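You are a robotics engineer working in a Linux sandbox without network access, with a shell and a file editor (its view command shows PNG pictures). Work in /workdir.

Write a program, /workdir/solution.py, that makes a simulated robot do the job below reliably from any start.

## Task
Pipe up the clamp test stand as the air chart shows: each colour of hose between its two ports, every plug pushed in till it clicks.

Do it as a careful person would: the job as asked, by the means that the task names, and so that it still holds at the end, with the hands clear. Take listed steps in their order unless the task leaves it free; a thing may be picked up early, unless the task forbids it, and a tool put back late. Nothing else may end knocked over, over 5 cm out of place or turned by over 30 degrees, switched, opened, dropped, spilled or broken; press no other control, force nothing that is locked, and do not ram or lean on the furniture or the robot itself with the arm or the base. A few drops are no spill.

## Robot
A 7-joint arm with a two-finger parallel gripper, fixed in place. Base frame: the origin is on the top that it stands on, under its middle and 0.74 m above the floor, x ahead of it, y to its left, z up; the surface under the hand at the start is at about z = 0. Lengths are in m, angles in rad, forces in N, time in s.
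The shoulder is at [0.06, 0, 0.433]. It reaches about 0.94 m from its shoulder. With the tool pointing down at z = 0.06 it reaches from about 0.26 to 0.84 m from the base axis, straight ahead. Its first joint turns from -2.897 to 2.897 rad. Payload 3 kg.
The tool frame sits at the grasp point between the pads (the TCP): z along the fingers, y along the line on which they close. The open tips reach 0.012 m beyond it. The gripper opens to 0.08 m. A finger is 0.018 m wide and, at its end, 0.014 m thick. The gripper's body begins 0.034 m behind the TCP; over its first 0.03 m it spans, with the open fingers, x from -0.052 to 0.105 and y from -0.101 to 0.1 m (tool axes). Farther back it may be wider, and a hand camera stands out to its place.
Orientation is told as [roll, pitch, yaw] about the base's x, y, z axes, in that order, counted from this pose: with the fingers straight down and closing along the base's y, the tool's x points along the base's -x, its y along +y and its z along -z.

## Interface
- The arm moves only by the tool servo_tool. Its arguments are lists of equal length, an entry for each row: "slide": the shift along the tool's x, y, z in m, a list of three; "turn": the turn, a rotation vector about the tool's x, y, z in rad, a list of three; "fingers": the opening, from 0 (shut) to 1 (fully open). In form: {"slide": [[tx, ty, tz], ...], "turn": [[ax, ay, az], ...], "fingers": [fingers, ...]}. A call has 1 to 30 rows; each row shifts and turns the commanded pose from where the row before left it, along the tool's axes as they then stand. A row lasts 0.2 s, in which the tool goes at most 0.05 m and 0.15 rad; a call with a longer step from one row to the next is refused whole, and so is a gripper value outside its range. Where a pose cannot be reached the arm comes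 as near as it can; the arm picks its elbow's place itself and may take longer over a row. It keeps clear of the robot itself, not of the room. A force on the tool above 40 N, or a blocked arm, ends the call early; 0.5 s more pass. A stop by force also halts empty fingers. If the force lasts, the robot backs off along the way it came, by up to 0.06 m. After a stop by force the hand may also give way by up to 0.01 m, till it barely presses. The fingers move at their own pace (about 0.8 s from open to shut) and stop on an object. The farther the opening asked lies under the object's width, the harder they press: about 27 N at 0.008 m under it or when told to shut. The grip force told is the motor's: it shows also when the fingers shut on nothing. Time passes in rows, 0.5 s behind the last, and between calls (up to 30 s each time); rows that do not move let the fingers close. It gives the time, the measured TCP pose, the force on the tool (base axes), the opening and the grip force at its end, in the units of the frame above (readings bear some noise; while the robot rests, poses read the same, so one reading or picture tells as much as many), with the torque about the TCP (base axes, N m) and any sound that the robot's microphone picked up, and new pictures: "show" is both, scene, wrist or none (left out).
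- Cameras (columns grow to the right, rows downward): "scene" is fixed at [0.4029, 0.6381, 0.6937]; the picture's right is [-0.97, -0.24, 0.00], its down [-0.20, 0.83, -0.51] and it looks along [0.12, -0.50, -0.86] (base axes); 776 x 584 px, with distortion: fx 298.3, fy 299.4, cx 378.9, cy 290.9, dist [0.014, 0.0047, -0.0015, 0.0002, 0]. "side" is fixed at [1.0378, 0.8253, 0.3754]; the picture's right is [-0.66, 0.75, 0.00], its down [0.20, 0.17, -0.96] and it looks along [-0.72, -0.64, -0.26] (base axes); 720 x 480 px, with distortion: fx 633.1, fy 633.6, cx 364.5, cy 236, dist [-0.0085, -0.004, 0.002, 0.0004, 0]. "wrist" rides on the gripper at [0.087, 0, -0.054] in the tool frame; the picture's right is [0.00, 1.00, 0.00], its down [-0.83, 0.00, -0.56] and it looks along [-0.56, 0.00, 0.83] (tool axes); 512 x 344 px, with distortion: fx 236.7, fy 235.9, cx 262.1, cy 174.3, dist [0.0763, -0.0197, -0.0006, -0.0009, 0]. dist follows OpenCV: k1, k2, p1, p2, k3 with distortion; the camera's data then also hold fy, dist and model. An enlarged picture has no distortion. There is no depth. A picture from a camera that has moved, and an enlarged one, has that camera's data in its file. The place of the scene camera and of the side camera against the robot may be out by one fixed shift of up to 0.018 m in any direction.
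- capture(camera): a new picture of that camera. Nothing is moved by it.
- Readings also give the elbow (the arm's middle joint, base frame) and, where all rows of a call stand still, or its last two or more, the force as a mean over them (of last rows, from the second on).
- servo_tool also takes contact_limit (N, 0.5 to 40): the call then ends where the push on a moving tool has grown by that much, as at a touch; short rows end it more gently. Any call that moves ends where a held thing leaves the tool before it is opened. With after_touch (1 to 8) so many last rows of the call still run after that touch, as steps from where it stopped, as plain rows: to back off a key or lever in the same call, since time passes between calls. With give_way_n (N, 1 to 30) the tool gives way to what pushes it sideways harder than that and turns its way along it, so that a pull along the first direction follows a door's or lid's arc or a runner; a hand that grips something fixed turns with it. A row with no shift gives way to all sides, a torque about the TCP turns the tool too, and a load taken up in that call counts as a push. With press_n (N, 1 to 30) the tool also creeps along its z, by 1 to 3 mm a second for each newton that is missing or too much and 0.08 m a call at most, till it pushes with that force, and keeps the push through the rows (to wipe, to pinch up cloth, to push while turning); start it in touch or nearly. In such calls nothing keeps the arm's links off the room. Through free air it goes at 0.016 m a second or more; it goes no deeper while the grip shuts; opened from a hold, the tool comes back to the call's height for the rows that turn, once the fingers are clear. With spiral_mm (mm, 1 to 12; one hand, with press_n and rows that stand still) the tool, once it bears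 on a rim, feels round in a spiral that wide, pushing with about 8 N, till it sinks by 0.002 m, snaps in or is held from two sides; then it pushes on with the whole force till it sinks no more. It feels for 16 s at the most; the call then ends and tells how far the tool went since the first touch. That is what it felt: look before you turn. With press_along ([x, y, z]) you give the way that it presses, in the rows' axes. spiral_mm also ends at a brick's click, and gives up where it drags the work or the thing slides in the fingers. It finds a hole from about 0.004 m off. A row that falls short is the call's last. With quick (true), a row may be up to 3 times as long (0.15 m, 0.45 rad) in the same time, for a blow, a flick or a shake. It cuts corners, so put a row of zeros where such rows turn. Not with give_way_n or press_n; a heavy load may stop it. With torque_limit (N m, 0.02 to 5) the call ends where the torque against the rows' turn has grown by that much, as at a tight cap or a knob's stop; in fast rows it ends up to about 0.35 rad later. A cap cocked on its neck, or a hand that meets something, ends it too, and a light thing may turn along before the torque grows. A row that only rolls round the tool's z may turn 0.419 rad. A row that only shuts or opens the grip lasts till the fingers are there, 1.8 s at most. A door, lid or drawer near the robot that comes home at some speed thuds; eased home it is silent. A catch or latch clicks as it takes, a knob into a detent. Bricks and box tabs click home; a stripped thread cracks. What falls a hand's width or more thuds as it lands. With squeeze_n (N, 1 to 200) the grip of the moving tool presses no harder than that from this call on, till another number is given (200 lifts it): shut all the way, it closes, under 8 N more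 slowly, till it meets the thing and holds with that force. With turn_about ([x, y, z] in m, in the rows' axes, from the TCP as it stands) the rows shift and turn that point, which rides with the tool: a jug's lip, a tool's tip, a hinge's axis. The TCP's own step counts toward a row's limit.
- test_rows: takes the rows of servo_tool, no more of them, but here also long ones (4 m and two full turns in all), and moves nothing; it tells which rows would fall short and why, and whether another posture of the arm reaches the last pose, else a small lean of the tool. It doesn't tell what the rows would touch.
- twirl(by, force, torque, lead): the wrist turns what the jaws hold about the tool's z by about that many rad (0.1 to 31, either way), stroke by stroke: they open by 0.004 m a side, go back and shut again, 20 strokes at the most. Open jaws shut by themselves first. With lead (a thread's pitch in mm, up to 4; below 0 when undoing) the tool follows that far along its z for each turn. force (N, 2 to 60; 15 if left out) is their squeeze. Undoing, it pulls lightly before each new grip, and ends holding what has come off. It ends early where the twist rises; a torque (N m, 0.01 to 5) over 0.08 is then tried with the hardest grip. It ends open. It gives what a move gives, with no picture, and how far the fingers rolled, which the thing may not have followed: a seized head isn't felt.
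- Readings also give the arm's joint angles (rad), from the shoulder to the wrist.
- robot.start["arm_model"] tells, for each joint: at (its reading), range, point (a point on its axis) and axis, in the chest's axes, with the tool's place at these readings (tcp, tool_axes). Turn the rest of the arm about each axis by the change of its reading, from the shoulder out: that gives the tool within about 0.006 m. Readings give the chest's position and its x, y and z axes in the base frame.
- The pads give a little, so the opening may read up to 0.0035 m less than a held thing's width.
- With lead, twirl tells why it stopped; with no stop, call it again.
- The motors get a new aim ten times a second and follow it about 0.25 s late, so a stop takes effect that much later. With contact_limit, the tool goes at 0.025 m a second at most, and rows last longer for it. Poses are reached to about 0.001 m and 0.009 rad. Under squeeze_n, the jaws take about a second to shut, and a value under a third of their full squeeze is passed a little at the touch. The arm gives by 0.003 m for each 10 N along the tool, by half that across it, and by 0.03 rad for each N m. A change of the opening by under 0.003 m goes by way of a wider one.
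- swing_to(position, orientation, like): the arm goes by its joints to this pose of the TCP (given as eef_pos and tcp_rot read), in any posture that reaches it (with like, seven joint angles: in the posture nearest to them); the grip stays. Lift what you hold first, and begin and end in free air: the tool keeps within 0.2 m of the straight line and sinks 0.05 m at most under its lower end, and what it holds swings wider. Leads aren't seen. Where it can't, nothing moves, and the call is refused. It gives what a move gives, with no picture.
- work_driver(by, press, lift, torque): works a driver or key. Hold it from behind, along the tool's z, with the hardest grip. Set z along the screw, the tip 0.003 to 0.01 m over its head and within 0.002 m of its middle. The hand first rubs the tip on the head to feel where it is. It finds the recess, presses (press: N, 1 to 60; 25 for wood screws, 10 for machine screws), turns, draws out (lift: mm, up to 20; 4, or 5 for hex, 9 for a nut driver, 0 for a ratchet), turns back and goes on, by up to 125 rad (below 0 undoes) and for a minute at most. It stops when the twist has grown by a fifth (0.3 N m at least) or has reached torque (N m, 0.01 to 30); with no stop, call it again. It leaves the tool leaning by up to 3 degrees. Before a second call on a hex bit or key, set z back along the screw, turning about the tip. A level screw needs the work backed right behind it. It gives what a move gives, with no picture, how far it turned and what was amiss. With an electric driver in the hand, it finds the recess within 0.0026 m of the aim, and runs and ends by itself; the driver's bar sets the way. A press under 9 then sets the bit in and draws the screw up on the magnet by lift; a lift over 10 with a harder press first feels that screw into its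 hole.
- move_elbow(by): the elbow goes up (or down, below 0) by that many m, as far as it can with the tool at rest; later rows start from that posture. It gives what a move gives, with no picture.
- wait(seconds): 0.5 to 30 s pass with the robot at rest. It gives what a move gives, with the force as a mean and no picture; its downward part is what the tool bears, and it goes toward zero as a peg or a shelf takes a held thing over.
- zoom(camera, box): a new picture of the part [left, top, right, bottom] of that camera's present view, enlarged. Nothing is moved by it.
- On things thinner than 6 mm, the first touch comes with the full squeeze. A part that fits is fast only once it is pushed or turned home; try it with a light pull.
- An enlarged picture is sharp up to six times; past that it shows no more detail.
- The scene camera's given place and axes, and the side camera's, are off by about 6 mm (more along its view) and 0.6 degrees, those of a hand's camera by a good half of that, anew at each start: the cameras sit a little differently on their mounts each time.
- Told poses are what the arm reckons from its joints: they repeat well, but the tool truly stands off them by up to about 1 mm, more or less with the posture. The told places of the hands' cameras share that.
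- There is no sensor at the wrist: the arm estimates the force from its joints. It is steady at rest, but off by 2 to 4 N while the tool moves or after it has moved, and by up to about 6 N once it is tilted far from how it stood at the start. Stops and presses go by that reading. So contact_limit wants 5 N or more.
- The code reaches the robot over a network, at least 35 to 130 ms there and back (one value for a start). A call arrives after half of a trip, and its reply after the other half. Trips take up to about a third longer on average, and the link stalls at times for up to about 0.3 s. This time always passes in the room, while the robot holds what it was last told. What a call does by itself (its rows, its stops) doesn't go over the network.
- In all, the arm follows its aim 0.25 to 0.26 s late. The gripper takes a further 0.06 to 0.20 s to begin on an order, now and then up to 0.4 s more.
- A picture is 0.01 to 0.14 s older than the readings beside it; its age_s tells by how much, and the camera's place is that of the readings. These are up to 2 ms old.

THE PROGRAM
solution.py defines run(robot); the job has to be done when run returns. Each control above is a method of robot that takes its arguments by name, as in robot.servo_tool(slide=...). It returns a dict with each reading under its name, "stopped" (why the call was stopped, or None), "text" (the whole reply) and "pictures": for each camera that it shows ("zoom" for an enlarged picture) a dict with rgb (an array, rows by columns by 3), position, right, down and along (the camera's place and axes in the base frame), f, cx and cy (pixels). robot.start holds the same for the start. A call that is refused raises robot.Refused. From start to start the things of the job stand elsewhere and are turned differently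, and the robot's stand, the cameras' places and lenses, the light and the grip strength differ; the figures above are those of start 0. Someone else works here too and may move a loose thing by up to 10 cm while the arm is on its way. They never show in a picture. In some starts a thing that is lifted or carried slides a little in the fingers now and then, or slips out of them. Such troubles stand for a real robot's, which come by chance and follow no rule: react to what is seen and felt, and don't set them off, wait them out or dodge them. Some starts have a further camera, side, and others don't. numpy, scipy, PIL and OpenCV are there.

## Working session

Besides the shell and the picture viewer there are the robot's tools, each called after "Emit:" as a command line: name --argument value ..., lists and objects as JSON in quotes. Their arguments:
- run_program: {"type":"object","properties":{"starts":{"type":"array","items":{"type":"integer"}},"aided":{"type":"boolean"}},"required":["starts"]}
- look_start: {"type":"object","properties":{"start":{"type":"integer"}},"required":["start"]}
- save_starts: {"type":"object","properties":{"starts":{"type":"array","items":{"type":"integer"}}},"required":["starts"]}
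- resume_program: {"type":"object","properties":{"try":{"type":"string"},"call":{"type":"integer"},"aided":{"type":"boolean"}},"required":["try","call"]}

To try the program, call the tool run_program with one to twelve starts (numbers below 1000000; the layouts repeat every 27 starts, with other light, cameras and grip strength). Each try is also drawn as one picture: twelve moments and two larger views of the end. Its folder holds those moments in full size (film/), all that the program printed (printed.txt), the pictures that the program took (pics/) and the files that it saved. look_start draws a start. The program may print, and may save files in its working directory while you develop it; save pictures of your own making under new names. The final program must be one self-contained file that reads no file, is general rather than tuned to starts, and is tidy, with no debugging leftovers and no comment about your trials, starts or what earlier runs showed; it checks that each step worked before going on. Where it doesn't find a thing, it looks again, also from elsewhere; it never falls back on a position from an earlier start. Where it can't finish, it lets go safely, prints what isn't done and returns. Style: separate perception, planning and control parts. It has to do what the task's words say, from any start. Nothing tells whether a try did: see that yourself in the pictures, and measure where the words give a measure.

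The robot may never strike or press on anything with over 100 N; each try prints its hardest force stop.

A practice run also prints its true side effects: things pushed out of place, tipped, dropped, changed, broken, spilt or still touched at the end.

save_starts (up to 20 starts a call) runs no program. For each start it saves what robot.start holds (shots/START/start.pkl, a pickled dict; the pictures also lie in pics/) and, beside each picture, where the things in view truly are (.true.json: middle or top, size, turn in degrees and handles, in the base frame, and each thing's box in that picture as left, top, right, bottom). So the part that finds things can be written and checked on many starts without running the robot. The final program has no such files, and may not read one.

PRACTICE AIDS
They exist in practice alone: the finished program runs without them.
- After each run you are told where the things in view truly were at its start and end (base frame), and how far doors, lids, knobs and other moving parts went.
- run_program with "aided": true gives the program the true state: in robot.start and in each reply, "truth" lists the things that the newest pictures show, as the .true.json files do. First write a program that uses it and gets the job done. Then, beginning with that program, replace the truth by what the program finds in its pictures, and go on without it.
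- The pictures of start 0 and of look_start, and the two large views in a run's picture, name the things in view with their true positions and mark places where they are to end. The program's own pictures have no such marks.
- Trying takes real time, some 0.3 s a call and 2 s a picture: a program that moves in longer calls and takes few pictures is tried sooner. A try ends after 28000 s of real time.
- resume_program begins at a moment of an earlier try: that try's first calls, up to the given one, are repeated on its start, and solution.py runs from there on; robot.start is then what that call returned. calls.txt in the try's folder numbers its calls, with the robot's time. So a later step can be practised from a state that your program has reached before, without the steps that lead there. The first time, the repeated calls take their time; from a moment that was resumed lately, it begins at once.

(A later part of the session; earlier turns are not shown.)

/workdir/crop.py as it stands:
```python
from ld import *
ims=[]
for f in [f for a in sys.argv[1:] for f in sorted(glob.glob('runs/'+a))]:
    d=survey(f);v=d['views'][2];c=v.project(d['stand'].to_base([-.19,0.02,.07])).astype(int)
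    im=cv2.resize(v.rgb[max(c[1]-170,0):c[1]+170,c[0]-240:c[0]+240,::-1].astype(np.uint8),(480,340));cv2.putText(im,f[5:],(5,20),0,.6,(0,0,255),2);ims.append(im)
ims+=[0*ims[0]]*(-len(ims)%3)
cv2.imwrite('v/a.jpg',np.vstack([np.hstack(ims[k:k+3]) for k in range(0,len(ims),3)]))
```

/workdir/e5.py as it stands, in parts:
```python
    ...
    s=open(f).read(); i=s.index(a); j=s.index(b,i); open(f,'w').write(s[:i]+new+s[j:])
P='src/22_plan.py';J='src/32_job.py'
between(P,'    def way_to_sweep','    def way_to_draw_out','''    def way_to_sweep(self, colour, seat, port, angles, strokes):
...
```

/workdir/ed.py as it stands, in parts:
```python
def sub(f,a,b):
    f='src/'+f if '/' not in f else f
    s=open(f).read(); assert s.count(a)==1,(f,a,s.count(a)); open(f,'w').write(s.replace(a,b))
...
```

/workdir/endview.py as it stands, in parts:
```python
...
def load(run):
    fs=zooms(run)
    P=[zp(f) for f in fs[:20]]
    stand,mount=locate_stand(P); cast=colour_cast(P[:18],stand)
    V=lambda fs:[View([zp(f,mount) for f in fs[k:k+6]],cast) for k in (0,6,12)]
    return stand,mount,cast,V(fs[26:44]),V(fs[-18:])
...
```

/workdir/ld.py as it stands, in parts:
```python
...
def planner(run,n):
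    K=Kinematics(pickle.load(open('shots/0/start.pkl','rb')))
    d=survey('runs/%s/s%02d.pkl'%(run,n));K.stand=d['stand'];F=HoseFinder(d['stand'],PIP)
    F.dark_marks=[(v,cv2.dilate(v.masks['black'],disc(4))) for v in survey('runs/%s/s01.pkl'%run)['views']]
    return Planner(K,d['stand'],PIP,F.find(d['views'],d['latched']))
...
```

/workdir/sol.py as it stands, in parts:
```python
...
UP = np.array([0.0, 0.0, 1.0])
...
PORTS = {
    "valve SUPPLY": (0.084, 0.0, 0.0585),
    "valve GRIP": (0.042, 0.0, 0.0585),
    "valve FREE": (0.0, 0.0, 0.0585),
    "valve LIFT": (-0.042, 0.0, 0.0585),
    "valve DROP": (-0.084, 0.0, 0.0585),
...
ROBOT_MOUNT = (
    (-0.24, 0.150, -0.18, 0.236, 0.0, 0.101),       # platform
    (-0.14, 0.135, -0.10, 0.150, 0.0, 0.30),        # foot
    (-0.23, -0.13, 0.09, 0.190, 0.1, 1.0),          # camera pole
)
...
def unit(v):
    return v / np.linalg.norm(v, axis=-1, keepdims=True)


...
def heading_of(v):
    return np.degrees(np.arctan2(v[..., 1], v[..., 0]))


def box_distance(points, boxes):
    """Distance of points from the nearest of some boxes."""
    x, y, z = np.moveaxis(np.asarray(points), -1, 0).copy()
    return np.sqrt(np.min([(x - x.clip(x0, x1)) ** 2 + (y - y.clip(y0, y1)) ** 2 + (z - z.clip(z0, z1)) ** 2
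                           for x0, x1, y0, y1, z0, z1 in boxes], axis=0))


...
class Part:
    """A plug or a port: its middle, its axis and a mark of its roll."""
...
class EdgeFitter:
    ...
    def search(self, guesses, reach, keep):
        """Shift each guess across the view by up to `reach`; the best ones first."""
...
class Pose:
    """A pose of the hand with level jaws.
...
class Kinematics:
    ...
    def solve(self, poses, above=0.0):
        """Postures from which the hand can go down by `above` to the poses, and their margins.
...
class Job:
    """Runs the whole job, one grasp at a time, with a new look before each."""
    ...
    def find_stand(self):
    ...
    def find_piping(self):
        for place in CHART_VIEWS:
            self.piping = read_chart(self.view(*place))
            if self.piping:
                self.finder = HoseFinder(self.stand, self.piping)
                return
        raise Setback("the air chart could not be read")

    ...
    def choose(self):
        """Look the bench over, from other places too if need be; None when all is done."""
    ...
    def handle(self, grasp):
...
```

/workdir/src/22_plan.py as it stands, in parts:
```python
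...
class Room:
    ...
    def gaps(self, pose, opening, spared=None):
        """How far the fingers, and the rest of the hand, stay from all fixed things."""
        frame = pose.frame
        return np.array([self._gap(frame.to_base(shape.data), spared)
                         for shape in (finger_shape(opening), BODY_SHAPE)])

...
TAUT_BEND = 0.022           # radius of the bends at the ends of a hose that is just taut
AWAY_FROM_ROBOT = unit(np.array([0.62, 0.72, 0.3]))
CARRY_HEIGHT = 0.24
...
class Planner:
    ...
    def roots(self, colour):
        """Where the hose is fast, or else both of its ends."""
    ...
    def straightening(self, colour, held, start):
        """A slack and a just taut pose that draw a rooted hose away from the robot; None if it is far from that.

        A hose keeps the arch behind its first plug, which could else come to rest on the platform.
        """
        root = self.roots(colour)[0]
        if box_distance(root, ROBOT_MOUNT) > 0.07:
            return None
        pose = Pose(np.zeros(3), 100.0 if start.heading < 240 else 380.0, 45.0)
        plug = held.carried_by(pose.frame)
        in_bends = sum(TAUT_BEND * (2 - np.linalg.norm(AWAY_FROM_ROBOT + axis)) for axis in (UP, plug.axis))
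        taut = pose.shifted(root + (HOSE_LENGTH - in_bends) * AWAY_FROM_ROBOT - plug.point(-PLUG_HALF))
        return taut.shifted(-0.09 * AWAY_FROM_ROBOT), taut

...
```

```bash
cd /workdir; awk '/take_hose/{p=1} p' runs/043_start219/log.txt | grep -v -E "survey|h270" | cut -c1-170 | head -70; python crop.py '043_start219/s0[2-7].pkl'
```

```text
1200.5 c86 > take_hose
1208.2 c88     swing [0.2468, 0.122, 0.239] h188 l38 F [2.6, 1.2, -0.8] w 0.018   
1209.4 c89     swing [0.246, 0.1219, 0.1751] h179 l37 F [1.8, 1.3, 0.7] w 0.018   
1210.5 c90     swing [0.2464, 0.1218, 0.143] h172 l35 F [1.0, 2.2, -0.2] w 0.018   
1211.8 c91     swing [0.2434, 0.1202, 0.1124] h157 l25 F [1.4, 1.3, -0.1] w 0.018   
1216.5 c92     servo [0.2432, 0.121, 0.0728] h157 l25 F [1.9, 1.3, 0.7] w 0.018   
1217.7 c93     servo [0.2433, 0.121, 0.0729] h157 l25 F [2.0, 1.4, 0.6] w 0.0   
1217.7 c93 !! take_hose the fingers missed the hose
1217.7 c93 > let_go
1218.9 c94     servo [0.2432, 0.121, 0.0729] h157 l25 F [1.9, 1.4, 0.4] w 0.0219   
1220.4 c95     servo [0.2424, 0.121, 0.1506] h157 l25 F [2.5, 0.9, -0.8] w 0.0219   
1229.7 c96     servo [0.2428, 0.1205, 0.3405] h157 l25 F [1.1, 1.5, -0.3] w 0.0219   
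1231.4 c97     servo [0.2428, 0.1205, 0.3404] h157 l25 F [1.2, 1.8, -0.3] w 0.0797   
1241.8 c121 < next_grasp . -> Grasp(3.5 green Pose([0.3803 0.2133 0.023 ] h330 l45.0) plug tail 0.00)
```

View /workdir/v/a.jpg

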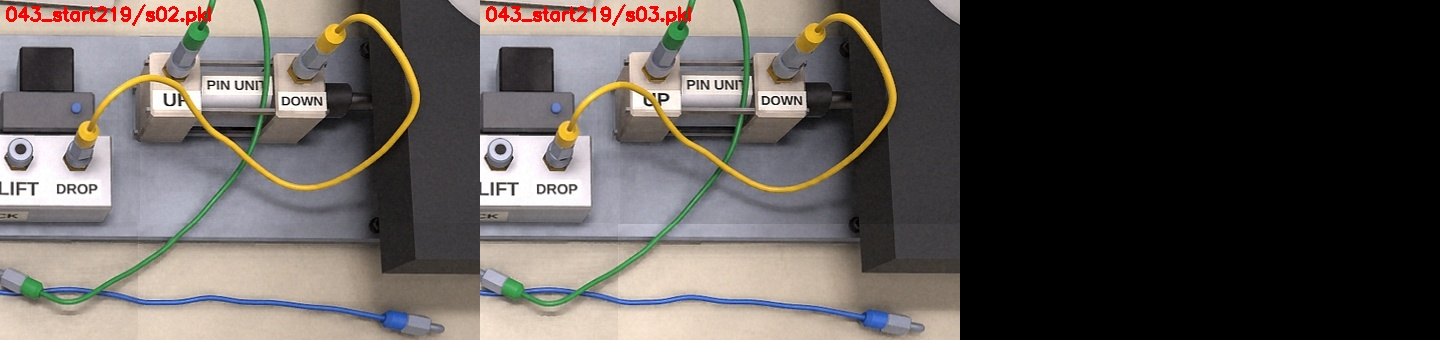

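```bash
cd /workdir && cat > gapstat.py <<'E'
from ld import *
import re,os
E=pickle.load(open('ends.pkl','rb'))
rows=[]
for run,(o,T) in E.items():
    if o[0]>.45 or not os.path.exists('runs/%s/log.txt'%run) or len(T['yellow'])<100: continue
    ev=[];on=False
    for l in open('runs/%s/log.txt'%run):
        if '< next_grasp' in l:
            on='yellow' in l
            if on: ev.append(('G' if ' plug ' in l else 'P')+re.search(r' h(-?\d+)',l).group(1))
        elif on and ('< first_seat' in l or '< second_seat' in l):
            m=re.findall(r' h(-?\d+)',l.split('->')[1]); ev.append(('S1:' if 'first' in l else 'S2:')+'/'.join(m))
        elif on and '> set_down' in l: ev.append('down')
    t=T['yellow'];root=o+np.array(PORTS['pin unit DOWN'])+UP*.032;r2=o+np.array(PORTS['valve DROP'])+UP*.032
    def arch(r):
        d=np.linalg.norm(t-r,axis=1);m=(d>.035)&(d<.05)&(t[:,2]>r[2]-.01);return heading_of(t[m].mean(0)-r)%360
    rows.append((round(1000*box_distance(t,ROBOT_MOUNT).min()),run,round(o[1],3),'arch %.0f %.0f'%(arch(root),arch(r2)),' '.join(ev)))
for r in sorted(rows): print(*r)
E
python gapstat.py; grep -E "next_grasp|second_seat" runs/04[23]_start219/log.txt | cut -c1-260
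```

```text
0 034_start165 0.127 arch 134 180 G21 S1:392/137 P236 G375 S2:392
0 040_start190 0.178 arch 129 234 P168 G261 G30 S1:392/142 G84 S2:140
1 028_start155 0.176 arch 128 202 G174 S1:396/150 P191 G387 S2:456
5 021_start22 0.177 arch 129 237 G165 S1:392/150 G90 S2:140
5 034_start174 0.177 arch 127 258 P175 G30 S1:392/147 G87 S2:140
5 034_start176 0.177 arch 127 243 P202 G72 S1:392/147 G93 S2:140
9 021_start14 0.176 arch 124 220 P326 G75 S1:392/147 P255 P224 G78 S2:140
10 020_start54 0.128 arch 125 248 P183 G33 S1:392/134 P242 G72 S2:128
12 020_start82 0.176 arch 117 212 P169 G270 S1:392/147 P263 G75 S2:140
15 034_start163 0.176 arch 121 249 P131 G330 S1:388/142 G81 down P258 G393 S2:396
16 020_start57 0.126 arch 117 220 G21 S1:388/134 P227 G93 S2:128
18 036_start182 0.177 arch 117 265 G351 S1:392/150 P257 G381 S2:456
21 036_start185 0.176 arch 116 263 G357 S1:392/150 P252 P241 G114 S2:140
23 024_start121 0.177 arch 106 219 G354 S1:392/150 P267 G393 S2:464
24 034_start175 0.177 arch 105 259 G351 S1:392/150 P258 G396 S2:456
27 028_start148 0.177 arch 102 266 G354 S1:388/147 P258 G399 S2:460
28 021_start39 0.178 arch 100 269 P174 G342 S1:392/147 P272 G72 S2:140
32 036_start184 0.178 arch 102 289 G165 S1:392/147 P250 G399 down P205 G75 S2:140
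33 021_start20 0.177 arch 75 284 G351 S1:392/150 G87 S2:140
34 036_start163 0.176 arch 73 295 P168 G369 S1:388/142 P248 G66 S2:140
36 020_start12 0.178 arch 93 261 P175 G375 S1:392/147 P262 G75 S2:140
37 034_start162 0.127 arch 100 287 P180 G24 S1:392/134 P235 G72 S2:128
57 021_start23 0.177 arch 52 289 G360 S1:392/147 G84 P245 G96 S2:140
runs/042_start219/log.txt:1116.8 c25 < next_grasp . -> Grasp(1.5 yellow Pose([0.3105 0.3227 0.02  ] h387 l45.0) plug tail 0.00)
runs/042_start219/log.txt:1139.9 c36 < second_seat yellow Part([-0.0013 -0.0003  0.012 ] [ 0.727 -0.005  0.687]) valve DROP Pose([0.3104 0.3238 0.086 ] h386 l46.9) -> Pose([0.3442 0.1368 0.0753] h464 l-46.6)
runs/042_start219/log.txt:1291.4 c159 < next_grasp . -> Grasp(3.0 green Pose([0.3815 0.2133 0.029 ] h333 l45.0) plug tail 0.00)
runs/043_start219/log.txt:1116.4 c25 < next_grasp . -> Grasp(0.9 yellow Pose([0.3097 0.3231 0.016 ] h387 l45.0) plug tail 0.00)
runs/043_start219/log.txt:1141.5 c37 < second_seat yellow Part([-0.0007 -0.0002  0.0116] [ 0.713 -0.006  0.701]) valve DROP Pose([0.3102 0.324  0.0858] h386 l46.7) -> Pose([0.3444 0.1359 0.0756] h464 l-45.5)
runs/043_start219/log.txt:1241.8 c121 < next_grasp . -> Grasp(3.5 green Pose([0.3803 0.2133 0.023 ] h330 l45.0) plug tail 0.00)
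```

```bash
cd /workdir && python gapstat.py | while read g r y a b rest; do echo "$g $r arch $b: $(grep -E -B1 'servo .* h(100|380|99|101|379|381) l4[456] F' runs/$r/log.txt | grep -E ' \[0\.[34][0-9]*, 0\.[234][0-9]*, 0\.(1[89]|2)' | head -2 | sed -E 's/^ *[0-9.]+ //' | cut -c1-100 | tr -s ' ' | tr '\n' '|')"; done
```

```text
0 034_start165 arch 134: c184 swing [0.3873, 0.2863, 0.2021] h380 l45 F [-0.8, 1.8, -2.6] w 0.0143 |c185 servo [0.4427, 0.3517, 0.2292] h380 l45 F [-2.4, -0.5, -2.5] w 0.0143 |
0 040_start190 arch 129: c348 swing [0.3693, 0.3445, 0.2007] h100 l45 F [-1.4, 1.2, 0.1] w 0.0148 |c349 servo [0.4255, 0.4095, 0.2285] h100 l45 F [-2.6, -0.6, -0.5] w 0.0148 |
1 028_start155 arch 128: c308 swing [0.3864, 0.3372, 0.2041] h380 l45 F [0.1, -0.1, -3.1] w 0.0144 |c309 servo [0.4428, 0.403, 0.2307] h380 l45 F [-0.8, -1.4, -3.6] w 0.0144 |
5 021_start22 arch 129: c297 swing [0.3712, 0.3447, 0.2012] h100 l45 F [-1.3, -1.9, 0.0] w 0.0145 |c298 servo [0.4264, 0.4097, 0.2282] h100 l45 F [-1.7, -3.6, -1.1] w 0.0145 |
5 034_start174 arch 127: c315 swing [0.3708, 0.3437, 0.2021] h100 l45 F [-0.7, 1.9, 0.6] w 0.0145 |c316 servo [0.4267, 0.4093, 0.2295] h100 l45 F [-3.2, 1.1, -1.1] w 0.0145 |
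5 034_start176 arch 127: c314 swing [0.3706, 0.3445, 0.2009] h100 l45 F [-0.9, -0.7, 0.6] w 0.0146 |c315 servo [0.4258, 0.4107, 0.2279] h100 l45 F [-0.8, -1.2, -0.8] w 0.0146 |
9 021_start14 arch 124: c712 swing [0.3704, 0.3429, 0.2018] h100 l45 F [0.7, 0.7, -3.9] w 0.0148 |c713 servo [0.4259, 0.4078, 0.2285] h100 l45 F [-0.7, -1.4, -3.7] w 0.0148 |
10 020_start54 arch 125: c339 swing [0.3703, 0.2955, 0.2007] h100 l45 F [-1.3, -0.3, -2.6] w 0.0147 |c340 servo [0.4259, 0.3606, 0.2283] h100 l45 F [-1.8, -1.8, -3.4] w 0.0147 |
12 020_start82 arch 117: c336 swing [0.3703, 0.3431, 0.2005] h100 l45 F [-1.1, -0.6, -0.1] w 0.0144 |c337 servo [0.4261, 0.4083, 0.2274] h100 l45 F [-1.9, -3.3, 0.5] w 0.0144 |
15 034_start163 arch 121: c508 swing [0.3861, 0.3398, 0.2029] h380 l45 F [-0.3, -1.5, 1.8] w 0.0145 |c509 servo [0.4417, 0.4047, 0.2298] h380 l45 F [-1.3, -4.5, 0.0] w 0.0145 |
16 020_start57 arch 117: c304 swing [0.3686, 0.295, 0.2021] h100 l45 F [3.4, 3.2, -1.3] w 0.0132 |c305 servo [0.4245, 0.3603, 0.2289] h100 l45 F [1.7, 1.4, -0.3] w 0.0132 |
18 036_start182 arch 117: c308 swing [0.3874, 0.3382, 0.2045] h380 l45 F [1.5, -1.2, -2.6] w 0.0147 |c309 servo [0.4437, 0.4031, 0.2313] h380 l45 F [1.3, -1.9, -3.2] w 0.0147 |
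21 036_start185 arch 116: c347 swing [0.3688, 0.3433, 0.2011] h100 l45 F [0.2, 0.1, 0.1] w 0.0146 |c348 servo [0.4243, 0.4079, 0.2275] h100 l45 F [0.3, -0.3, 0.5] w 0.0146 |
23 024_start121 arch 106: c299 swing [0.3874, 0.3383, 0.2017] h380 l45 F [1.0, 0.6, -1.9] w 0.0146 |c300 servo [0.4435, 0.4032, 0.2291] h380 l45 F [-1.5, -2.7, -1.4] w 0.0146 |
24 034_start175 arch 105: c342 swing [0.3875, 0.3369, 0.2053] h380 l45 F [-1.2, 0.1, 0.2] w 0.0146 |c343 servo [0.4435, 0.4018, 0.2325] h380 l45 F [-2.7, -1.3, 0.0] w 0.0146 |
27 028_start148 arch 102: c307 swing [0.3851, 0.3367, 0.2041] h380 l45 F [-0.6, 0.4, -1.2] w 0.0145 |c308 servo [0.4412, 0.4009, 0.231] h380 l45 F [-3.3, -3.2, -1.6] w 0.0145 |
28 021_start39 arch 100: c337 swing [0.3691, 0.3443, 0.2016] h100 l45 F [-0.7, -1.0, 2.5] w 0.0148 |c338 servo [0.4255, 0.4093, 0.2286] h100 l45 F [-0.1, -1.4, 1.0] w 0.0148 |
32 036_start184 arch 102: c314 servo [0.3967, 0.3046, 0.2999] h381 l45 F [-1.5, 0.9, 1.0] w 0.0224 |c390 swing [0.3726, 0.3457, 0.2019] h100 l45 F [-1.2, 1.4, 1.3] w 0.0144 |
33 021_start20 arch 75: c259 swing [0.3698, 0.3439, 0.2016] h100 l45 F [-0.7, 0.4, -0.1] w 0.0146 |c260 servo [0.4255, 0.4094, 0.228] h100 l45 F [-2.7, -0.9, -0.7] w 0.0146 |
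34 036_start163 arch 73: c377 swing [0.371, 0.3437, 0.2017] h100 l45 F [2.3, -0.5, 0.7] w 0.0145 |c378 servo [0.427, 0.4082, 0.2285] h100 l45 F [-0.3, -3.8, 1.0] w 0.0145 |
36 020_start12 arch 93: c338 swing [0.3698, 0.3452, 0.2009] h100 l45 F [0.9, 0.0, -0.8] w 0.0147 |c339 servo [0.4263, 0.4097, 0.2278] h100 l45 F [-1.0, -2.1, -0.6] w 0.0147 |
37 034_start162 arch 100: c356 swing [0.3706, 0.294, 0.2011] h100 l45 F [-5.0, 0.4, 2.6] w 0.0147 |c357 servo [0.426, 0.3594, 0.2283] h100 l45 F [-4.0, -0.4, 0.2] w 0.0147 |
57 021_start23 arch 52: c330 swing [0.3694, 0.3447, 0.2015] h100 l45 F [-0.4, 0.5, -1.7] w 0.0144 |c331 servo [0.4255, 0.4098, 0.2288] h100 l45 F [-2.5, -1.9, -2.0] w 0.0144 |
```

```bash
cd /workdir && cp -r src src_tug && cp src_v11/* src/ && python - <<'E'
from ed import *
sub('22_plan.py','unit(np.array([0.62, 0.72, 0.3]))','unit(np.array([0.85, 0.43, 0.3]))')
E
cat > tails/gap.py <<'E'

def run(robot):
    job=Job(robot); job.find_stand(); job.find_piping()
    for _ in range(12):
        g=job.choose()
        if {'valve DROP','pin unit DOWN'}<=job.latched:
            t=job.planner.hoses['yellow'].points; r=job.planner.roots('yellow')[0]; d=np.linalg.norm(t-r,axis=1)
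            print(len(job.latched),'gap %.3f'%box_distance(t,ROBOT_MOUNT).min(),'arch %.0f'%heading_of(t[(d>.035)&(d<.05)&(t[:,2]>r[2]-.01)].mean(0)-r))
            if 'valve LIFT' in job.latched: return
        job.handle(g)
E
./build.sh tails/debug.py tails/gap.py; python - <<'E'
from ld import *
for run,n in (('034_start165',3),('040_start190',6)):
    P=planner(run,n);held=Part(np.array([-.001,0,.012]),unit(np.array([.72,0,.69])),np.array([0,1.,0]))
    for h in (80,380):
        s,t=P.straightening('yellow',held,Pose(np.zeros(3),h,45))
        for hh in ((100,90,80,70) if h==80 else (380,370)):
            print(run,hh,s.tip,t.tip,P.kinematics.solve([replace(p,heading=hh) for p in (s,t)])[1],P.rooms['yellow'].gaps(replace(s,heading=hh),.02))
E
```

```text
034_start165 100 [0.44 0.21 0.2 ] [0.51 0.25 0.23] [0.48 0.72] [0.03 0.03]
034_start165 90 [0.44 0.21 0.2 ] [0.51 0.25 0.23] [0.44 0.66] [0.03 0.03]
034_start165 80 [0.44 0.21 0.2 ] [0.51 0.25 0.23] [0.4  0.63] [0.03 0.03]
034_start165 70 [0.44 0.21 0.2 ] [0.51 0.25 0.23] [0.39 0.61] [0.03 0.03]
034_start165 380 [0.46 0.2  0.2 ] [0.54 0.24 0.23] [0.02 0.22] [0.03 0.03]
034_start165 370 [0.46 0.2  0.2 ] [0.54 0.24 0.23] [0.26 0.44] [0.03 0.03]
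040_start190 100 [0.43 0.26 0.2 ] [0.51 0.3  0.23] [0.53 0.77] [0.03 0.03]
040_start190 90 [0.43 0.26 0.2 ] [0.51 0.3  0.23] [0.49 0.72] [0.03 0.03]
040_start190 80 [0.43 0.26 0.2 ] [0.51 0.3  0.23] [0.46 0.69] [0.03 0.03]
040_start190 70 [0.43 0.26 0.2 ] [0.51 0.3  0.23] [0.45 0.68] [0.03 0.03]
040_start190 380 [0.46 0.25 0.2 ] [0.53 0.29 0.23] [0.17 0.33] [0.03 0.03]
040_start190 370 [0.46 0.25 0.2 ] [0.53 0.29 0.23] [0.43 0.61] [0.03 0.03]
```

```bash
cd /workdir && python - <<'E'
from ed import *
sub('22_plan.py','100.0 if start.heading < 240 else 380.0','85.0 if start.heading < 240 else 365.0')
E
./build.sh tails/debug.py tails/gap.py
```

```text
(no output)
```

Emit:
run_program --starts '[219,165,190,155,174,176,54]' --aided true

```text
start 219: the program ran to its end; ended at 454 s after 362 calls; force stops 0; side effects: none; picture: runs/044_start219/film.png
truly, at the start (base frame, m): green air hose middle [0.437, 0.319, 0.003]; green air plug middle [0.655, 0.313, 0.007], turned -81.0 degrees; green air plug middle [0.218, 0.339, 0.007], turned -90.0 degrees; black air hose middle [0.642, 0.26, 0.005]; black air plug middle [0.852, 0.209, 0.007], turned -90.0 degrees; black air plug middle [0.432, 0.301, 0.007], turned -84.0 degrees; red air hose middle [0.393, 0.319, 0.005]; red air plug middle [0.608, 0.35, 0.007], turned -94.0 degrees; red air plug middle [0.18, 0.264, 0.007], turned -80.0 degrees; yellow air hose middle [0.579, 0.241, 0.004]; yellow air plug middle [0.797, 0.271, 0.007], turned -79.0 degrees; yellow air plug middle [0.36, 0.244, 0.007], turned -100.0 degrees; blue air hose middle [0.307, 0.219, 0.004]; blue air plug middle [0.527, 0.204, 0.007], turned -94.0 degrees; blue air plug middle [0.087, 0.239, 0.007],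 turned -95.0 degrees; air chart middle [0.513, -0.124, 0.133], turned 176.0 degrees
truly, at the end (base frame, m): green air hose middle [0.274, 0.106, 0.136]; green air plug middle [0.277, 0.066, 0.08], turned -72.0 degrees; green air plug middle [0.388, 0.127, 0.068], turned 114.0 degrees; black air hose middle [0.621, 0.211, 0.008]; black air plug middle [0.839, 0.209, 0.007], turned -91.0 degrees; black air plug middle [0.411, 0.258, 0.007], turned -121.0 degrees; red air hose middle [0.39, 0.348, 0.004]; red air plug middle [0.608, 0.351, 0.007], turned -91.0 degrees; red air plug middle [0.192, 0.278, 0.007], turned -47.0 degrees; yellow air hose middle [0.227, 0.143, 0.104]; yellow air plug middle [0.188, 0.066, 0.08], turned -78.0 degrees; yellow air plug middle [0.346, 0.127, 0.068], turned 154.0 degrees; blue air hose middle [0.307, 0.219, 0.004]; blue air plug middle [0.527, 0.204, 0.007], turned -94.0 degrees; blue air plug middle [0.087, 0.239, 0.007], turned -95.0 degrees
solution.py:1947: RuntimeWarning: Mean of empty slice.
  print(len(job.latched),'gap %.3f'%box_distance(t,ROBOT_MOUNT).min(),'arch %.0f'%heading_of(t[(d>.035)&(d<.05)&(t[:,2]>r[2]-.01)].mean(0)-r))
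  ret = um.true_divide(
2 gap 0.007 arch nan
With the black hose: there is no room to take the plug.
2 gap 0.008 arch nan
3 gap 0.007 arch 124
4 gap 0.007 arch nan

start 165: the program ran to its end; ended at 480 s after 366 calls; force stops 0; side effects: none; picture: runs/044_start165/film.png
truly, at the start (base frame, m): green air hose middle [0.437, 0.319, 0.003]; green air plug middle [0.655, 0.313, 0.007], turned -81.0 degrees; green air plug middle [0.218, 0.339, 0.007], turned -90.0 degrees; black air hose middle [0.642, 0.26, 0.005]; black air plug middle [0.852, 0.209, 0.007], turned -90.0 degrees; black air plug middle [0.432, 0.301, 0.007], turned -84.0 degrees; red air hose middle [0.393, 0.319, 0.005]; red air plug middle [0.608, 0.35, 0.007], turned -94.0 degrees; red air plug middle [0.18, 0.264, 0.007], turned -80.0 degrees; yellow air hose middle [0.579, 0.241, 0.004]; yellow air plug middle [0.797, 0.271, 0.007], turned -79.0 degrees; yellow air plug middle [0.36, 0.244, 0.007], turned -100.0 degrees; blue air hose middle [0.307, 0.219, 0.004]; blue air plug middle [0.527, 0.204, 0.007], turned -94.0 degrees; blue air plug middle [0.087, 0.239, 0.007], turned -95.0 degrees; air chart middle [0.513, -0.124, 0.133], turned 176.0 degrees
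truly, at the end (base frame, m): green air hose middle [0.279, 0.077, 0.096]; green air plug middle [0.388, 0.127, 0.068], turned 51.0 degrees; green air plug middle [0.277, 0.066, 0.08], turned 144.0 degrees; black air hose middle [0.628, 0.2, 0.003]; black air plug middle [0.848, 0.21, 0.007], turned -90.0 degrees; black air plug middle [0.412, 0.221, 0.008], turned -110.0 degrees; red air hose middle [0.419, 0.259, 0.004]; red air plug middle [0.639, 0.268, 0.007], turned -83.0 degrees; red air plug middle [0.199, 0.267, 0.007], turned -90.0 degrees; yellow air hose middle [0.283, 0.087, 0.092]; yellow air plug middle [0.188, 0.066, 0.08], turned -88.0 degrees; yellow air plug middle [0.346, 0.127, 0.068], turned -147.0 degrees; blue air hose middle [0.307, 0.218, 0.004]; blue air plug middle [0.527, 0.204, 0.007], turned -94.0 degrees; blue air plug middle [0.087, 0.239, 0.007], turned -95.0 degrees
2 gap 0.043 arch 73
3 gap 0.040 arch 82
4 gap 0.037 arch 79

start 190: the program ran to its end; ended at 758 s after 560 calls; force stops 0; side effects: none; picture: runs/044_start190/film.png
truly, at the start (base frame, m): green air hose middle [0.321, 0.373, 0.004]; green air plug middle [0.541, 0.381, 0.007], turned -88.0 degrees; green air plug middle [0.1, 0.361, 0.007], turned -87.0 degrees; black air hose middle [0.515, 0.373, 0.003]; black air plug middle [0.731, 0.327, 0.007], turned -102.0 degrees; black air plug middle [0.298, 0.413, 0.007], turned -101.0 degrees; red air hose middle [0.349, 0.308, 0.004]; red air plug middle [0.57, 0.316, 0.007], turned -88.0 degrees; red air plug middle [0.129, 0.306, 0.007], turned -89.0 degrees; yellow air hose middle [0.504, 0.276, 0.004]; yellow air plug middle [0.724, 0.263, 0.007], turned -93.0 degrees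; yellow air plug middle [0.283, 0.282, 0.007], turned -92.0 degrees; blue air hose middle [0.318, 0.258, 0.004]; blue air plug middle [0.538, 0.253, 0.007], turned -92.0 degrees; blue air plug middle [0.097, 0.269, 0.007], turned -92.0 degrees; air chart middle [0.438, -0.073, 0.133], turned 178.0 degrees
truly, at the end (base frame, m): green air hose middle [0.29, 0.16, 0.083]; green air plug middle [0.277, 0.116, 0.08], turned -56.0 degrees; green air plug middle [0.388, 0.177, 0.068], turned -28.0 degrees; black air hose middle [0.582, 0.144, 0.094]; black air plug middle [0.43, 0.177, 0.068], turned -100.0 degrees; black air plug middle [0.662, 0.091, 0.08], turned -88.0 degrees; red air hose middle [0.349, 0.308, 0.004]; red air plug middle [0.57, 0.316, 0.007], turned -88.0 degrees; red air plug middle [0.129, 0.306, 0.007], turned -89.0 degrees; yellow air hose middle [0.236, 0.162, 0.083]; yellow air plug middle [0.188, 0.116, 0.08], turned 150.0 degrees; yellow air plug middle [0.346, 0.177, 0.068], turned -20.0 degrees; blue air hose middle [0.318, 0.256, 0.004]; blue air plug middle [0.538, 0.254, 0.007], turned -91.0 degrees; blue air plug middle [0.098, 0.269, 0.007], turned -93.0 degrees
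4 gap 0.008 arch 121
5 gap 0.010 arch 118
5 gap 0.011 arch 117
6 gap 0.009 arch 118

start 155: the program ran to its end; ended at 725 s after 546 calls; force stops 0; side effects: none; picture: runs/044_start155/film.png
truly, at the start (base frame, m): green air hose middle [0.314, 0.379, 0.004]; green air plug middle [0.534, 0.392, 0.007], turned -88.0 degrees; green air plug middle [0.094, 0.36, 0.007], turned -85.0 degrees; black air hose middle [0.476, 0.403, 0.004]; black air plug middle [0.696, 0.383, 0.007], turned -95.0 degrees; black air plug middle [0.256, 0.417, 0.007], turned -94.0 degrees; red air hose middle [0.417, 0.326, 0.004]; red air plug middle [0.638, 0.322, 0.007], turned -90.0 degrees; red air plug middle [0.197, 0.336, 0.007], turned -92.0 degrees; yellow air hose middle [0.496, 0.307, 0.004]; yellow air plug middle [0.717, 0.316, 0.007], turned -86.0 degrees; yellow air plug middle [0.276, 0.292, 0.007], turned -87.0 degrees; blue air hose middle [0.304, 0.259, 0.004]; blue air plug middle [0.524, 0.256, 0.007], turned -91.0 degrees; blue air plug middle [0.083, 0.267, 0.007], turned -92.0 degrees; air chart middle [0.469, -0.105, 0.133], turned -178.0 degrees
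truly, at the end (base frame, m): green air hose middle [0.333, 0.144, 0.091]; green air plug middle [0.277, 0.116, 0.08], turned -34.0 degrees; green air plug middle [0.388, 0.177, 0.068], turned 122.0 degrees; black air hose middle [0.574, 0.131, 0.094]; black air plug middle [0.662, 0.091, 0.08], turned 44.0 degrees; black air plug middle [0.43, 0.177, 0.068], turned 170.0 degrees; red air hose middle [0.417, 0.323, 0.004]; red air plug middle [0.638, 0.322, 0.007], turned -90.0 degrees; red air plug middle [0.197, 0.332, 0.007], turned -89.0 degrees; yellow air hose middle [0.274, 0.12, 0.085]; yellow air plug middle [0.346, 0.177, 0.068], turned 80.0 degrees; yellow air plug middle [0.188, 0.116, 0.08], turned 180.0 degrees; blue air hose middle [0.304, 0.259, 0.004]; blue air plug middle [0.524, 0.256, 0.007], turned -91.0 degrees; blue air plug middle [0.083, 0.267, 0.007], turned -92.0 degrees
4 gap 0.038 arch 68
With the green hose: the plug has moved too far in the fingers.
4 gap 0.038 arch 71
5 gap 0.040 arch 73
5 gap 0.026 arch 70
6 gap 0.038 arch 73

start 174: the program ran to its end; ended at 623 s after 499 calls; force stops 0; side effects: none; picture: runs/044_start174/film.png
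truly, at the start (base frame, m): green air hose middle [0.308, 0.409, 0.004]; green air plug middle [0.527, 0.43, 0.007], turned -84.0 degrees; green air plug middle [0.089, 0.382, 0.007], turned -83.0 degrees; black air hose middle [0.418, 0.342, 0.004]; black air plug middle [0.634, 0.386, 0.007], turned -78.0 degrees; black air plug middle [0.204, 0.29, 0.007], turned -75.0 degrees; red air hose middle [0.334, 0.306, 0.004]; red air plug middle [0.554, 0.318, 0.007], turned -87.0 degrees; red air plug middle [0.113, 0.3, 0.007], turned -88.0 degrees; yellow air hose middle [0.589, 0.283, 0.004]; yellow air plug middle [0.809, 0.268, 0.007], turned -94.0 degrees; yellow air plug middle [0.368, 0.292, 0.007], turned -93.0 degrees; blue air hose middle [0.33, 0.252, 0.004]; blue air plug middle [0.551, 0.255, 0.007], turned -90.0 degrees; blue air plug middle [0.109, 0.255, 0.007], turned -90.0 degrees; air chart middle [0.476, -0.068, 0.133], turned 179.0 degrees
truly, at the end (base frame, m): green air hose middle [0.28, 0.122, 0.098]; green air plug middle [0.388, 0.177, 0.068], turned 27.0 degrees; green air plug middle [0.277, 0.116, 0.08], turned 179.0 degrees; black air hose middle [0.583, 0.134, 0.095]; black air plug middle [0.662, 0.091, 0.08], turned 32.0 degrees; black air plug middle [0.43, 0.177, 0.068], turned 141.0 degrees; red air hose middle [0.335, 0.31, 0.004]; red air plug middle [0.555, 0.317, 0.007], turned -91.0 degrees; red air plug middle [0.115, 0.3, 0.007], turned -85.0 degrees; yellow air hose middle [0.275, 0.14, 0.094]; yellow air plug middle [0.188, 0.116, 0.08], turned -90.0 degrees; yellow air plug middle [0.346, 0.177, 0.068], turned -100.0 degrees; blue air hose middle [0.33, 0.249, 0.004]; blue air plug middle [0.551, 0.251, 0.007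], turned -88.0 degrees; blue air plug middle [0.11, 0.255, 0.007], turned -90.0 degrees
4 gap 0.038 arch 92
5 gap 0.038 arch 92
6 gap 0.038 arch 91

start 176: the program ran to its end; ended at 946 s after 694 calls; force stops 0; side effects: none; picture: runs/044_start176/film.png
truly, at the start (base frame, m): green air hose middle [0.339, 0.374, 0.004]; green air plug middle [0.559, 0.374, 0.007], turned -92.0 degrees; green air plug middle [0.119, 0.358, 0.007], turned -87.0 degrees; black air hose middle [0.473, 0.375, 0.004]; black air plug middle [0.691, 0.404, 0.007], turned -87.0 degrees; black air plug middle [0.256, 0.338, 0.007], turned -82.0 degrees; red air hose middle [0.339, 0.31, 0.004]; red air plug middle [0.559, 0.308, 0.007], turned -91.0 degrees; red air plug middle [0.119, 0.319, 0.007], turned -92.0 degrees; yellow air hose middle [0.548, 0.274, 0.004]; yellow air plug middle [0.767, 0.252, 0.007], turned -95.0 degrees; yellow air plug middle [0.328, 0.291, 0.007], turned -95.0 degrees; blue air hose middle [0.322, 0.263, 0.004]; blue air plug middle [0.542, 0.259, 0.007], turned -92.0 degrees; blue air plug middle [0.101, 0.273, 0.007], turned -92.0 degrees
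truly, at the end (base frame, m): green air hose middle [0.326, 0.166, 0.044]; green air plug middle [0.359, 0.255, 0.015], turned -110.0 degrees; green air plug middle [0.354, 0.275, 0.007], turned -40.0 degrees; black air hose middle [0.583, 0.14, 0.087]; black air plug middle [0.662, 0.091, 0.08], turned 34.0 degrees; black air plug middle [0.43, 0.177, 0.068], turned 137.0 degrees; red air hose middle [0.565, 0.113, 0.129]; red air plug middle [0.642, 0.183, 0.068], turned -21.0 degrees; red air plug middle [0.514, 0.177, 0.068], turned -157.0 degrees; yellow air hose middle [0.296, 0.129, 0.1]; yellow air plug middle [0.188, 0.116, 0.08], turned -93.0 degrees; yellow air plug middle [0.346, 0.177, 0.068], turned -135.0 degrees; blue air hose middle [0.497, 0.073, 0.099]; blue air plug middle [0.472, 0.177, 0.068], turned 79.0 degrees; blue air plug middle [0.573, 0.091, 0.08], turned 148.0 degrees; air chart middle [0.38, -0.106, 0.133], turned -178.0 degrees
4 gap 0.061 arch 51
4 gap 0.061 arch 52
5 gap 0.055 arch 53
6 gap 0.062 arch 52
6 gap 0.058 arch 53
7 gap 0.056 arch 52

start 54: the program ran to its end; ended at 849 s after 605 calls; force stops 0; side effects: none; picture: runs/044_start54/film.png
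truly, at the start (base frame, m): green air hose middle [0.388, 0.358, 0.004]; green air plug middle [0.609, 0.367, 0.007], turned -87.0 degrees; green air plug middle [0.168, 0.343, 0.007], turned -87.0 degrees; black air hose middle [0.412, 0.282, 0.004]; black air plug middle [0.629, 0.319, 0.007], turned -80.0 degrees; black air plug middle [0.196, 0.238, 0.007], turned -79.0 degrees; red air hose middle [0.339, 0.302, 0.004]; red air plug middle [0.559, 0.32, 0.007], turned -85.0 degrees; red air plug middle [0.119, 0.289, 0.007], turned -86.0 degrees; yellow air hose middle [0.54, 0.242, 0.004]; yellow air plug middle [0.761, 0.243, 0.007], turned -89.0 degrees; yellow air plug middle [0.32, 0.234, 0.007], turned -88.0 degrees; blue air hose middle [0.301, 0.217, 0.004]; blue air plug middle [0.522, 0.211, 0.007], turned -92.0 degrees; blue air plug middle [0.081, 0.23, 0.007], turned -93.0 degrees; air chart middle [0.446, -0.106, 0.133], turned -180.0 degrees
truly, at the end (base frame, m): green air hose middle [0.329, 0.079, 0.101]; green air plug middle [0.277, 0.066, 0.08], turned -54.0 degrees; green air plug middle [0.388, 0.127, 0.068], turned 19.0 degrees; black air hose middle [0.585, 0.096, 0.1]; black air plug middle [0.662, 0.041, 0.08], turned 29.0 degrees; black air plug middle [0.43, 0.127, 0.068], turned 166.0 degrees; red air hose middle [0.34, 0.3, 0.004]; red air plug middle [0.559, 0.32, 0.007], turned -85.0 degrees; red air plug middle [0.12, 0.289, 0.007], turned -88.0 degrees; yellow air hose middle [0.28, 0.087, 0.094]; yellow air plug middle [0.188, 0.066, 0.08], turned -95.0 degrees; yellow air plug middle [0.346, 0.127, 0.068], turned -112.0 degrees; blue air hose middle [0.301, 0.217, 0.004]; blue air plug middle [0.522, 0.211, 0.007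], turned -92.0 degrees; blue air plug middle [0.081, 0.23, 0.007], turned -93.0 degrees
4 gap 0.035 arch 78
5 gap 0.038 arch 79
5 gap 0.038 arch 84
6 gap 0.036 arch 84
```

```bash
cd /workdir; for r in 219 165 190 155 174 176 54; do echo == $r; grep -E -B1 -A1 'servo .* h(8[456]|36[456]) l4[456] F' runs/044_start$r/log.txt | grep -E ' \[0\.[45][0-9]*, 0\.[1234][0-9]*, 0\.(1[89]|2)' | head -3 | cut -c1-130; done; grep -E "next_grasp|!!" runs/044_start176/log.txt | cut -c1-150;  grep -E "next_grasp|!!|STOP|< enter|< sight" runs/044_start155/log.txt | tail -22| cut -c1-150
python crop.py $(for r in 219 165 190 155 174 176; do ls runs/044_start$r/s*.pkl | tail -1 | cut -c6-; done)
```

```text
== 219
 181.3 c152     swing [0.4575, 0.1976, 0.2051] h365 l45 F [0.0, 0.2, -1.4] w 0.0148   
 187.1 c153     servo [0.5343, 0.2363, 0.2323] h365 l45 F [-1.3, -0.2, -1.9] w 0.0148   
 189.7 c154     servo [0.4583, 0.1982, 0.2053] h365 l45 F [0.3, 0.6, -1.1] w 0.0148   
== 165
 248.0 c189     swing [0.4423, 0.2081, 0.1993] h85 l45 F [-0.7, 1.0, -1.6] w 0.0129   
 253.1 c190     servo [0.5186, 0.2475, 0.2258] h85 l45 F [-3.2, 0.1, -2.3] w 0.0129   
 255.7 c191     servo [0.4419, 0.2088, 0.1992] h85 l45 F [-0.4, 1.6, -1.6] w 0.0129   
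== 190
 472.0 c354     swing [0.4583, 0.2469, 0.2045] h365 l45 F [-0.1, 2.4, 0.2] w 0.0148   
 477.0 c355     servo [0.5337, 0.2853, 0.2319] h365 l45 F [-1.9, 1.4, 1.2] w 0.0148   
 479.6 c356     servo [0.4579, 0.247, 0.2057] h365 l45 F [1.3, 4.2, 1.0] w 0.0148   
== 155
 345.8 c277     swing [0.4409, 0.2575, 0.1991] h85 l45 F [-0.6, 2.9, -2.7] w 0.0147   
 350.8 c278     servo [0.5174, 0.2963, 0.2263] h85 l45 F [-2.4, 1.5, -2.5] w 0.0147   
 353.4 c279     servo [0.4411, 0.2579, 0.1996] h85 l45 F [-0.2, 2.5, -2.4] w 0.0147   
== 174
 408.1 c322     swing [0.442, 0.2562, 0.2008] h85 l45 F [-2.0, 0.3, 0.4] w 0.0145   
 413.0 c323     servo [0.5179, 0.2953, 0.2282] h85 l45 F [-2.0, -0.3, 0.3] w 0.0145   
 415.6 c324     servo [0.4417, 0.2568, 0.2006] h85 l45 F [0.9, 3.0, 0.2] w 0.0145   
== 176
 465.1 c353     swing [0.4582, 0.2472, 0.2014] h365 l45 F [0.0, 1.1, -0.7] w 0.0149   
 470.9 c354     servo [0.5346, 0.2851, 0.2281] h365 l45 F [-1.5, -0.4, -1.1] w 0.0149   
 473.4 c355     servo [0.4585, 0.2464, 0.2018] h365 l45 F [0.3, 0.9, -0.4] w 0.0149   
== 54
 549.3 c393     swing [0.4412, 0.2087, 0.2035] h85 l45 F [-0.6, -0.8, -1.8] w 0.0144   
 554.4 c394     servo [0.5173, 0.2467, 0.23] h85 l45 F [-3.0, -1.6, -3.1] w 0.0144   
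 557.0 c395     servo [0.4411, 0.2081, 0.203] h85 l45 F [0.8, 0.2, -3.2] w 0.0144   
  45.3 c70 < next_grasp . -> Grasp(12.0 black Pose([0.6847 0.4039 0.016 ] h366 l45.0) plug tail 0.00)
 144.9 c141 < next_grasp . -> Grasp(0.8 black Pose([0.6464 0.3335 0.016 ] h120 l45.0) plug tail 0.00)
 218.0 c202 < next_grasp . -> Grasp(14.8 yellow Pose([0.7297 0.2566 0.0133] h202 l0.0) PINCH tail 0.06)
 283.1 c239 < next_grasp . -> Grasp(10.0 yellow Pose([0.687  0.3694 0.016 ] h60 l45.0) plug tail 0.00)
 376.2 c302 < next_grasp . -> Grasp(5.5 yellow Pose([0.1209 0.2931 0.0319] h219 l25.0) PINCH tail 0.13)
 437.6 c340 < next_grasp . -> Grasp(4.1 yellow Pose([0.3685 0.3371 0.018 ] h384 l45.0) plug tail 0.00)
 518.0 c398 < next_grasp . -> Grasp(15.2 blue Pose([0.1907 0.2668 0.0133] h358 l0.0) PINCH tail 0.11)
 583.5 c436 < next_grasp . -> Grasp(10.0 blue Pose([0.1872 0.3608 0.016 ] h159 l45.0) plug tail 0.00)
 672.3 c501 < next_grasp . -> Grasp(2.1 blue Pose([0.4609 0.3418 0.016 ] h102 l45.0) plug tail 0.00)
 741.0 c559 < next_grasp . -> Grasp(14.0 red Pose([0.5512 0.3069 0.0133] h186 l0.0) PINCH tail 0.03)
 799.0 c596 < next_grasp . -> Grasp(10.1 red Pose([0.4973 0.3574 0.016 ] h381 l45.0) plug tail 0.00)
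 893.7 c662 < next_grasp . -> Grasp(1.5 red Pose([0.4219 0.3502 0.018 ] h120 l45.0) plug tail 0.00)
 109.3 c99 < enter . -> 0.009
 147.1 c139 < next_grasp . -> Grasp(1.1 black Pose([0.5858 0.3355 0.022 ] h126 l45.0) plug tail 0.00)
 182.3 c160 < sight valve FREE 140.000 -> Pose([0.4234 0.1826 0.0779] h140 l-48.6)
 186.2 c162 < enter . -> 0.008
 222.3 c200 < next_grasp . -> Grasp(13.7 yellow Pose([0.2832 0.2901 0.0187] h171 l37.0) plug tail 0.00)
 283.1 c227 < sight pin unit DOWN 392.000 -> Pose([0.1981 0.1219 0.0887] h392 l-53.9)
 287.0 c229 < enter . -> 0.008
 317.8 c263 < next_grasp . -> Grasp(1.5 yellow Pose([0.2129 0.3857 0.016 ] h102 l45.0) plug tail 0.00)
 365.8 c288 < sight valve DROP 140.000 -> Pose([0.3398 0.1821 0.0761] h140 l-44.0)
 369.5 c290 < enter . -> 0.008
 400.8 c328 < next_grasp . -> Grasp(10.0 green Pose([0.5249 0.3892 0.016 ] h360 l45.0) plug tail 0.00)
 456.6 c355 < sight pin unit UP 416.000 -> Pose([0.2853 0.1282 0.0878] h416 l-52.3)
 456.6 c355 !! plug_in the plug has moved too far in the fingers
 471.9 c361     servo [0.3718, 0.3663, 0.0242] h361 l45 F [0.9, -1.1, 0.0] w 0.0126   STOP stopped in row 23: the force on the tool changed by as much
 496.2 c389 < next_grasp . -> Grasp(10.8 green Pose([0.385  0.3778 0.016 ] h351 l45.0) plug tail 0.00)
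 550.8 c415 < sight pin unit UP 416.000 -> Pose([0.2823 0.1241 0.0902] h416 l-46.0)
 554.5 c417 < enter . -> 0.008
 587.1 c451 < next_grasp . -> Grasp(5.2 green Pose([0.2298 0.301  0.0199] h336 l0.0) PINCH tail 0.10)
 652.9 c489 < next_grasp . -> Grasp(2.2 green Pose([0.4131 0.3856 0.016 ] h105 l45.0) plug tail 0.00)
 685.5 c507 < sight valve LIFT 92.000 -> Pose([0.3873 0.1889 0.0772] h92 l-47.5)
 689.4 c509 < enter . -> 0.009
 724.2 c546 < next_grasp . -> Grasp(15.5 blue Pose([0.2005 0.2583 0.0133] h358 l0.0) PINCH tail 0.14)
```

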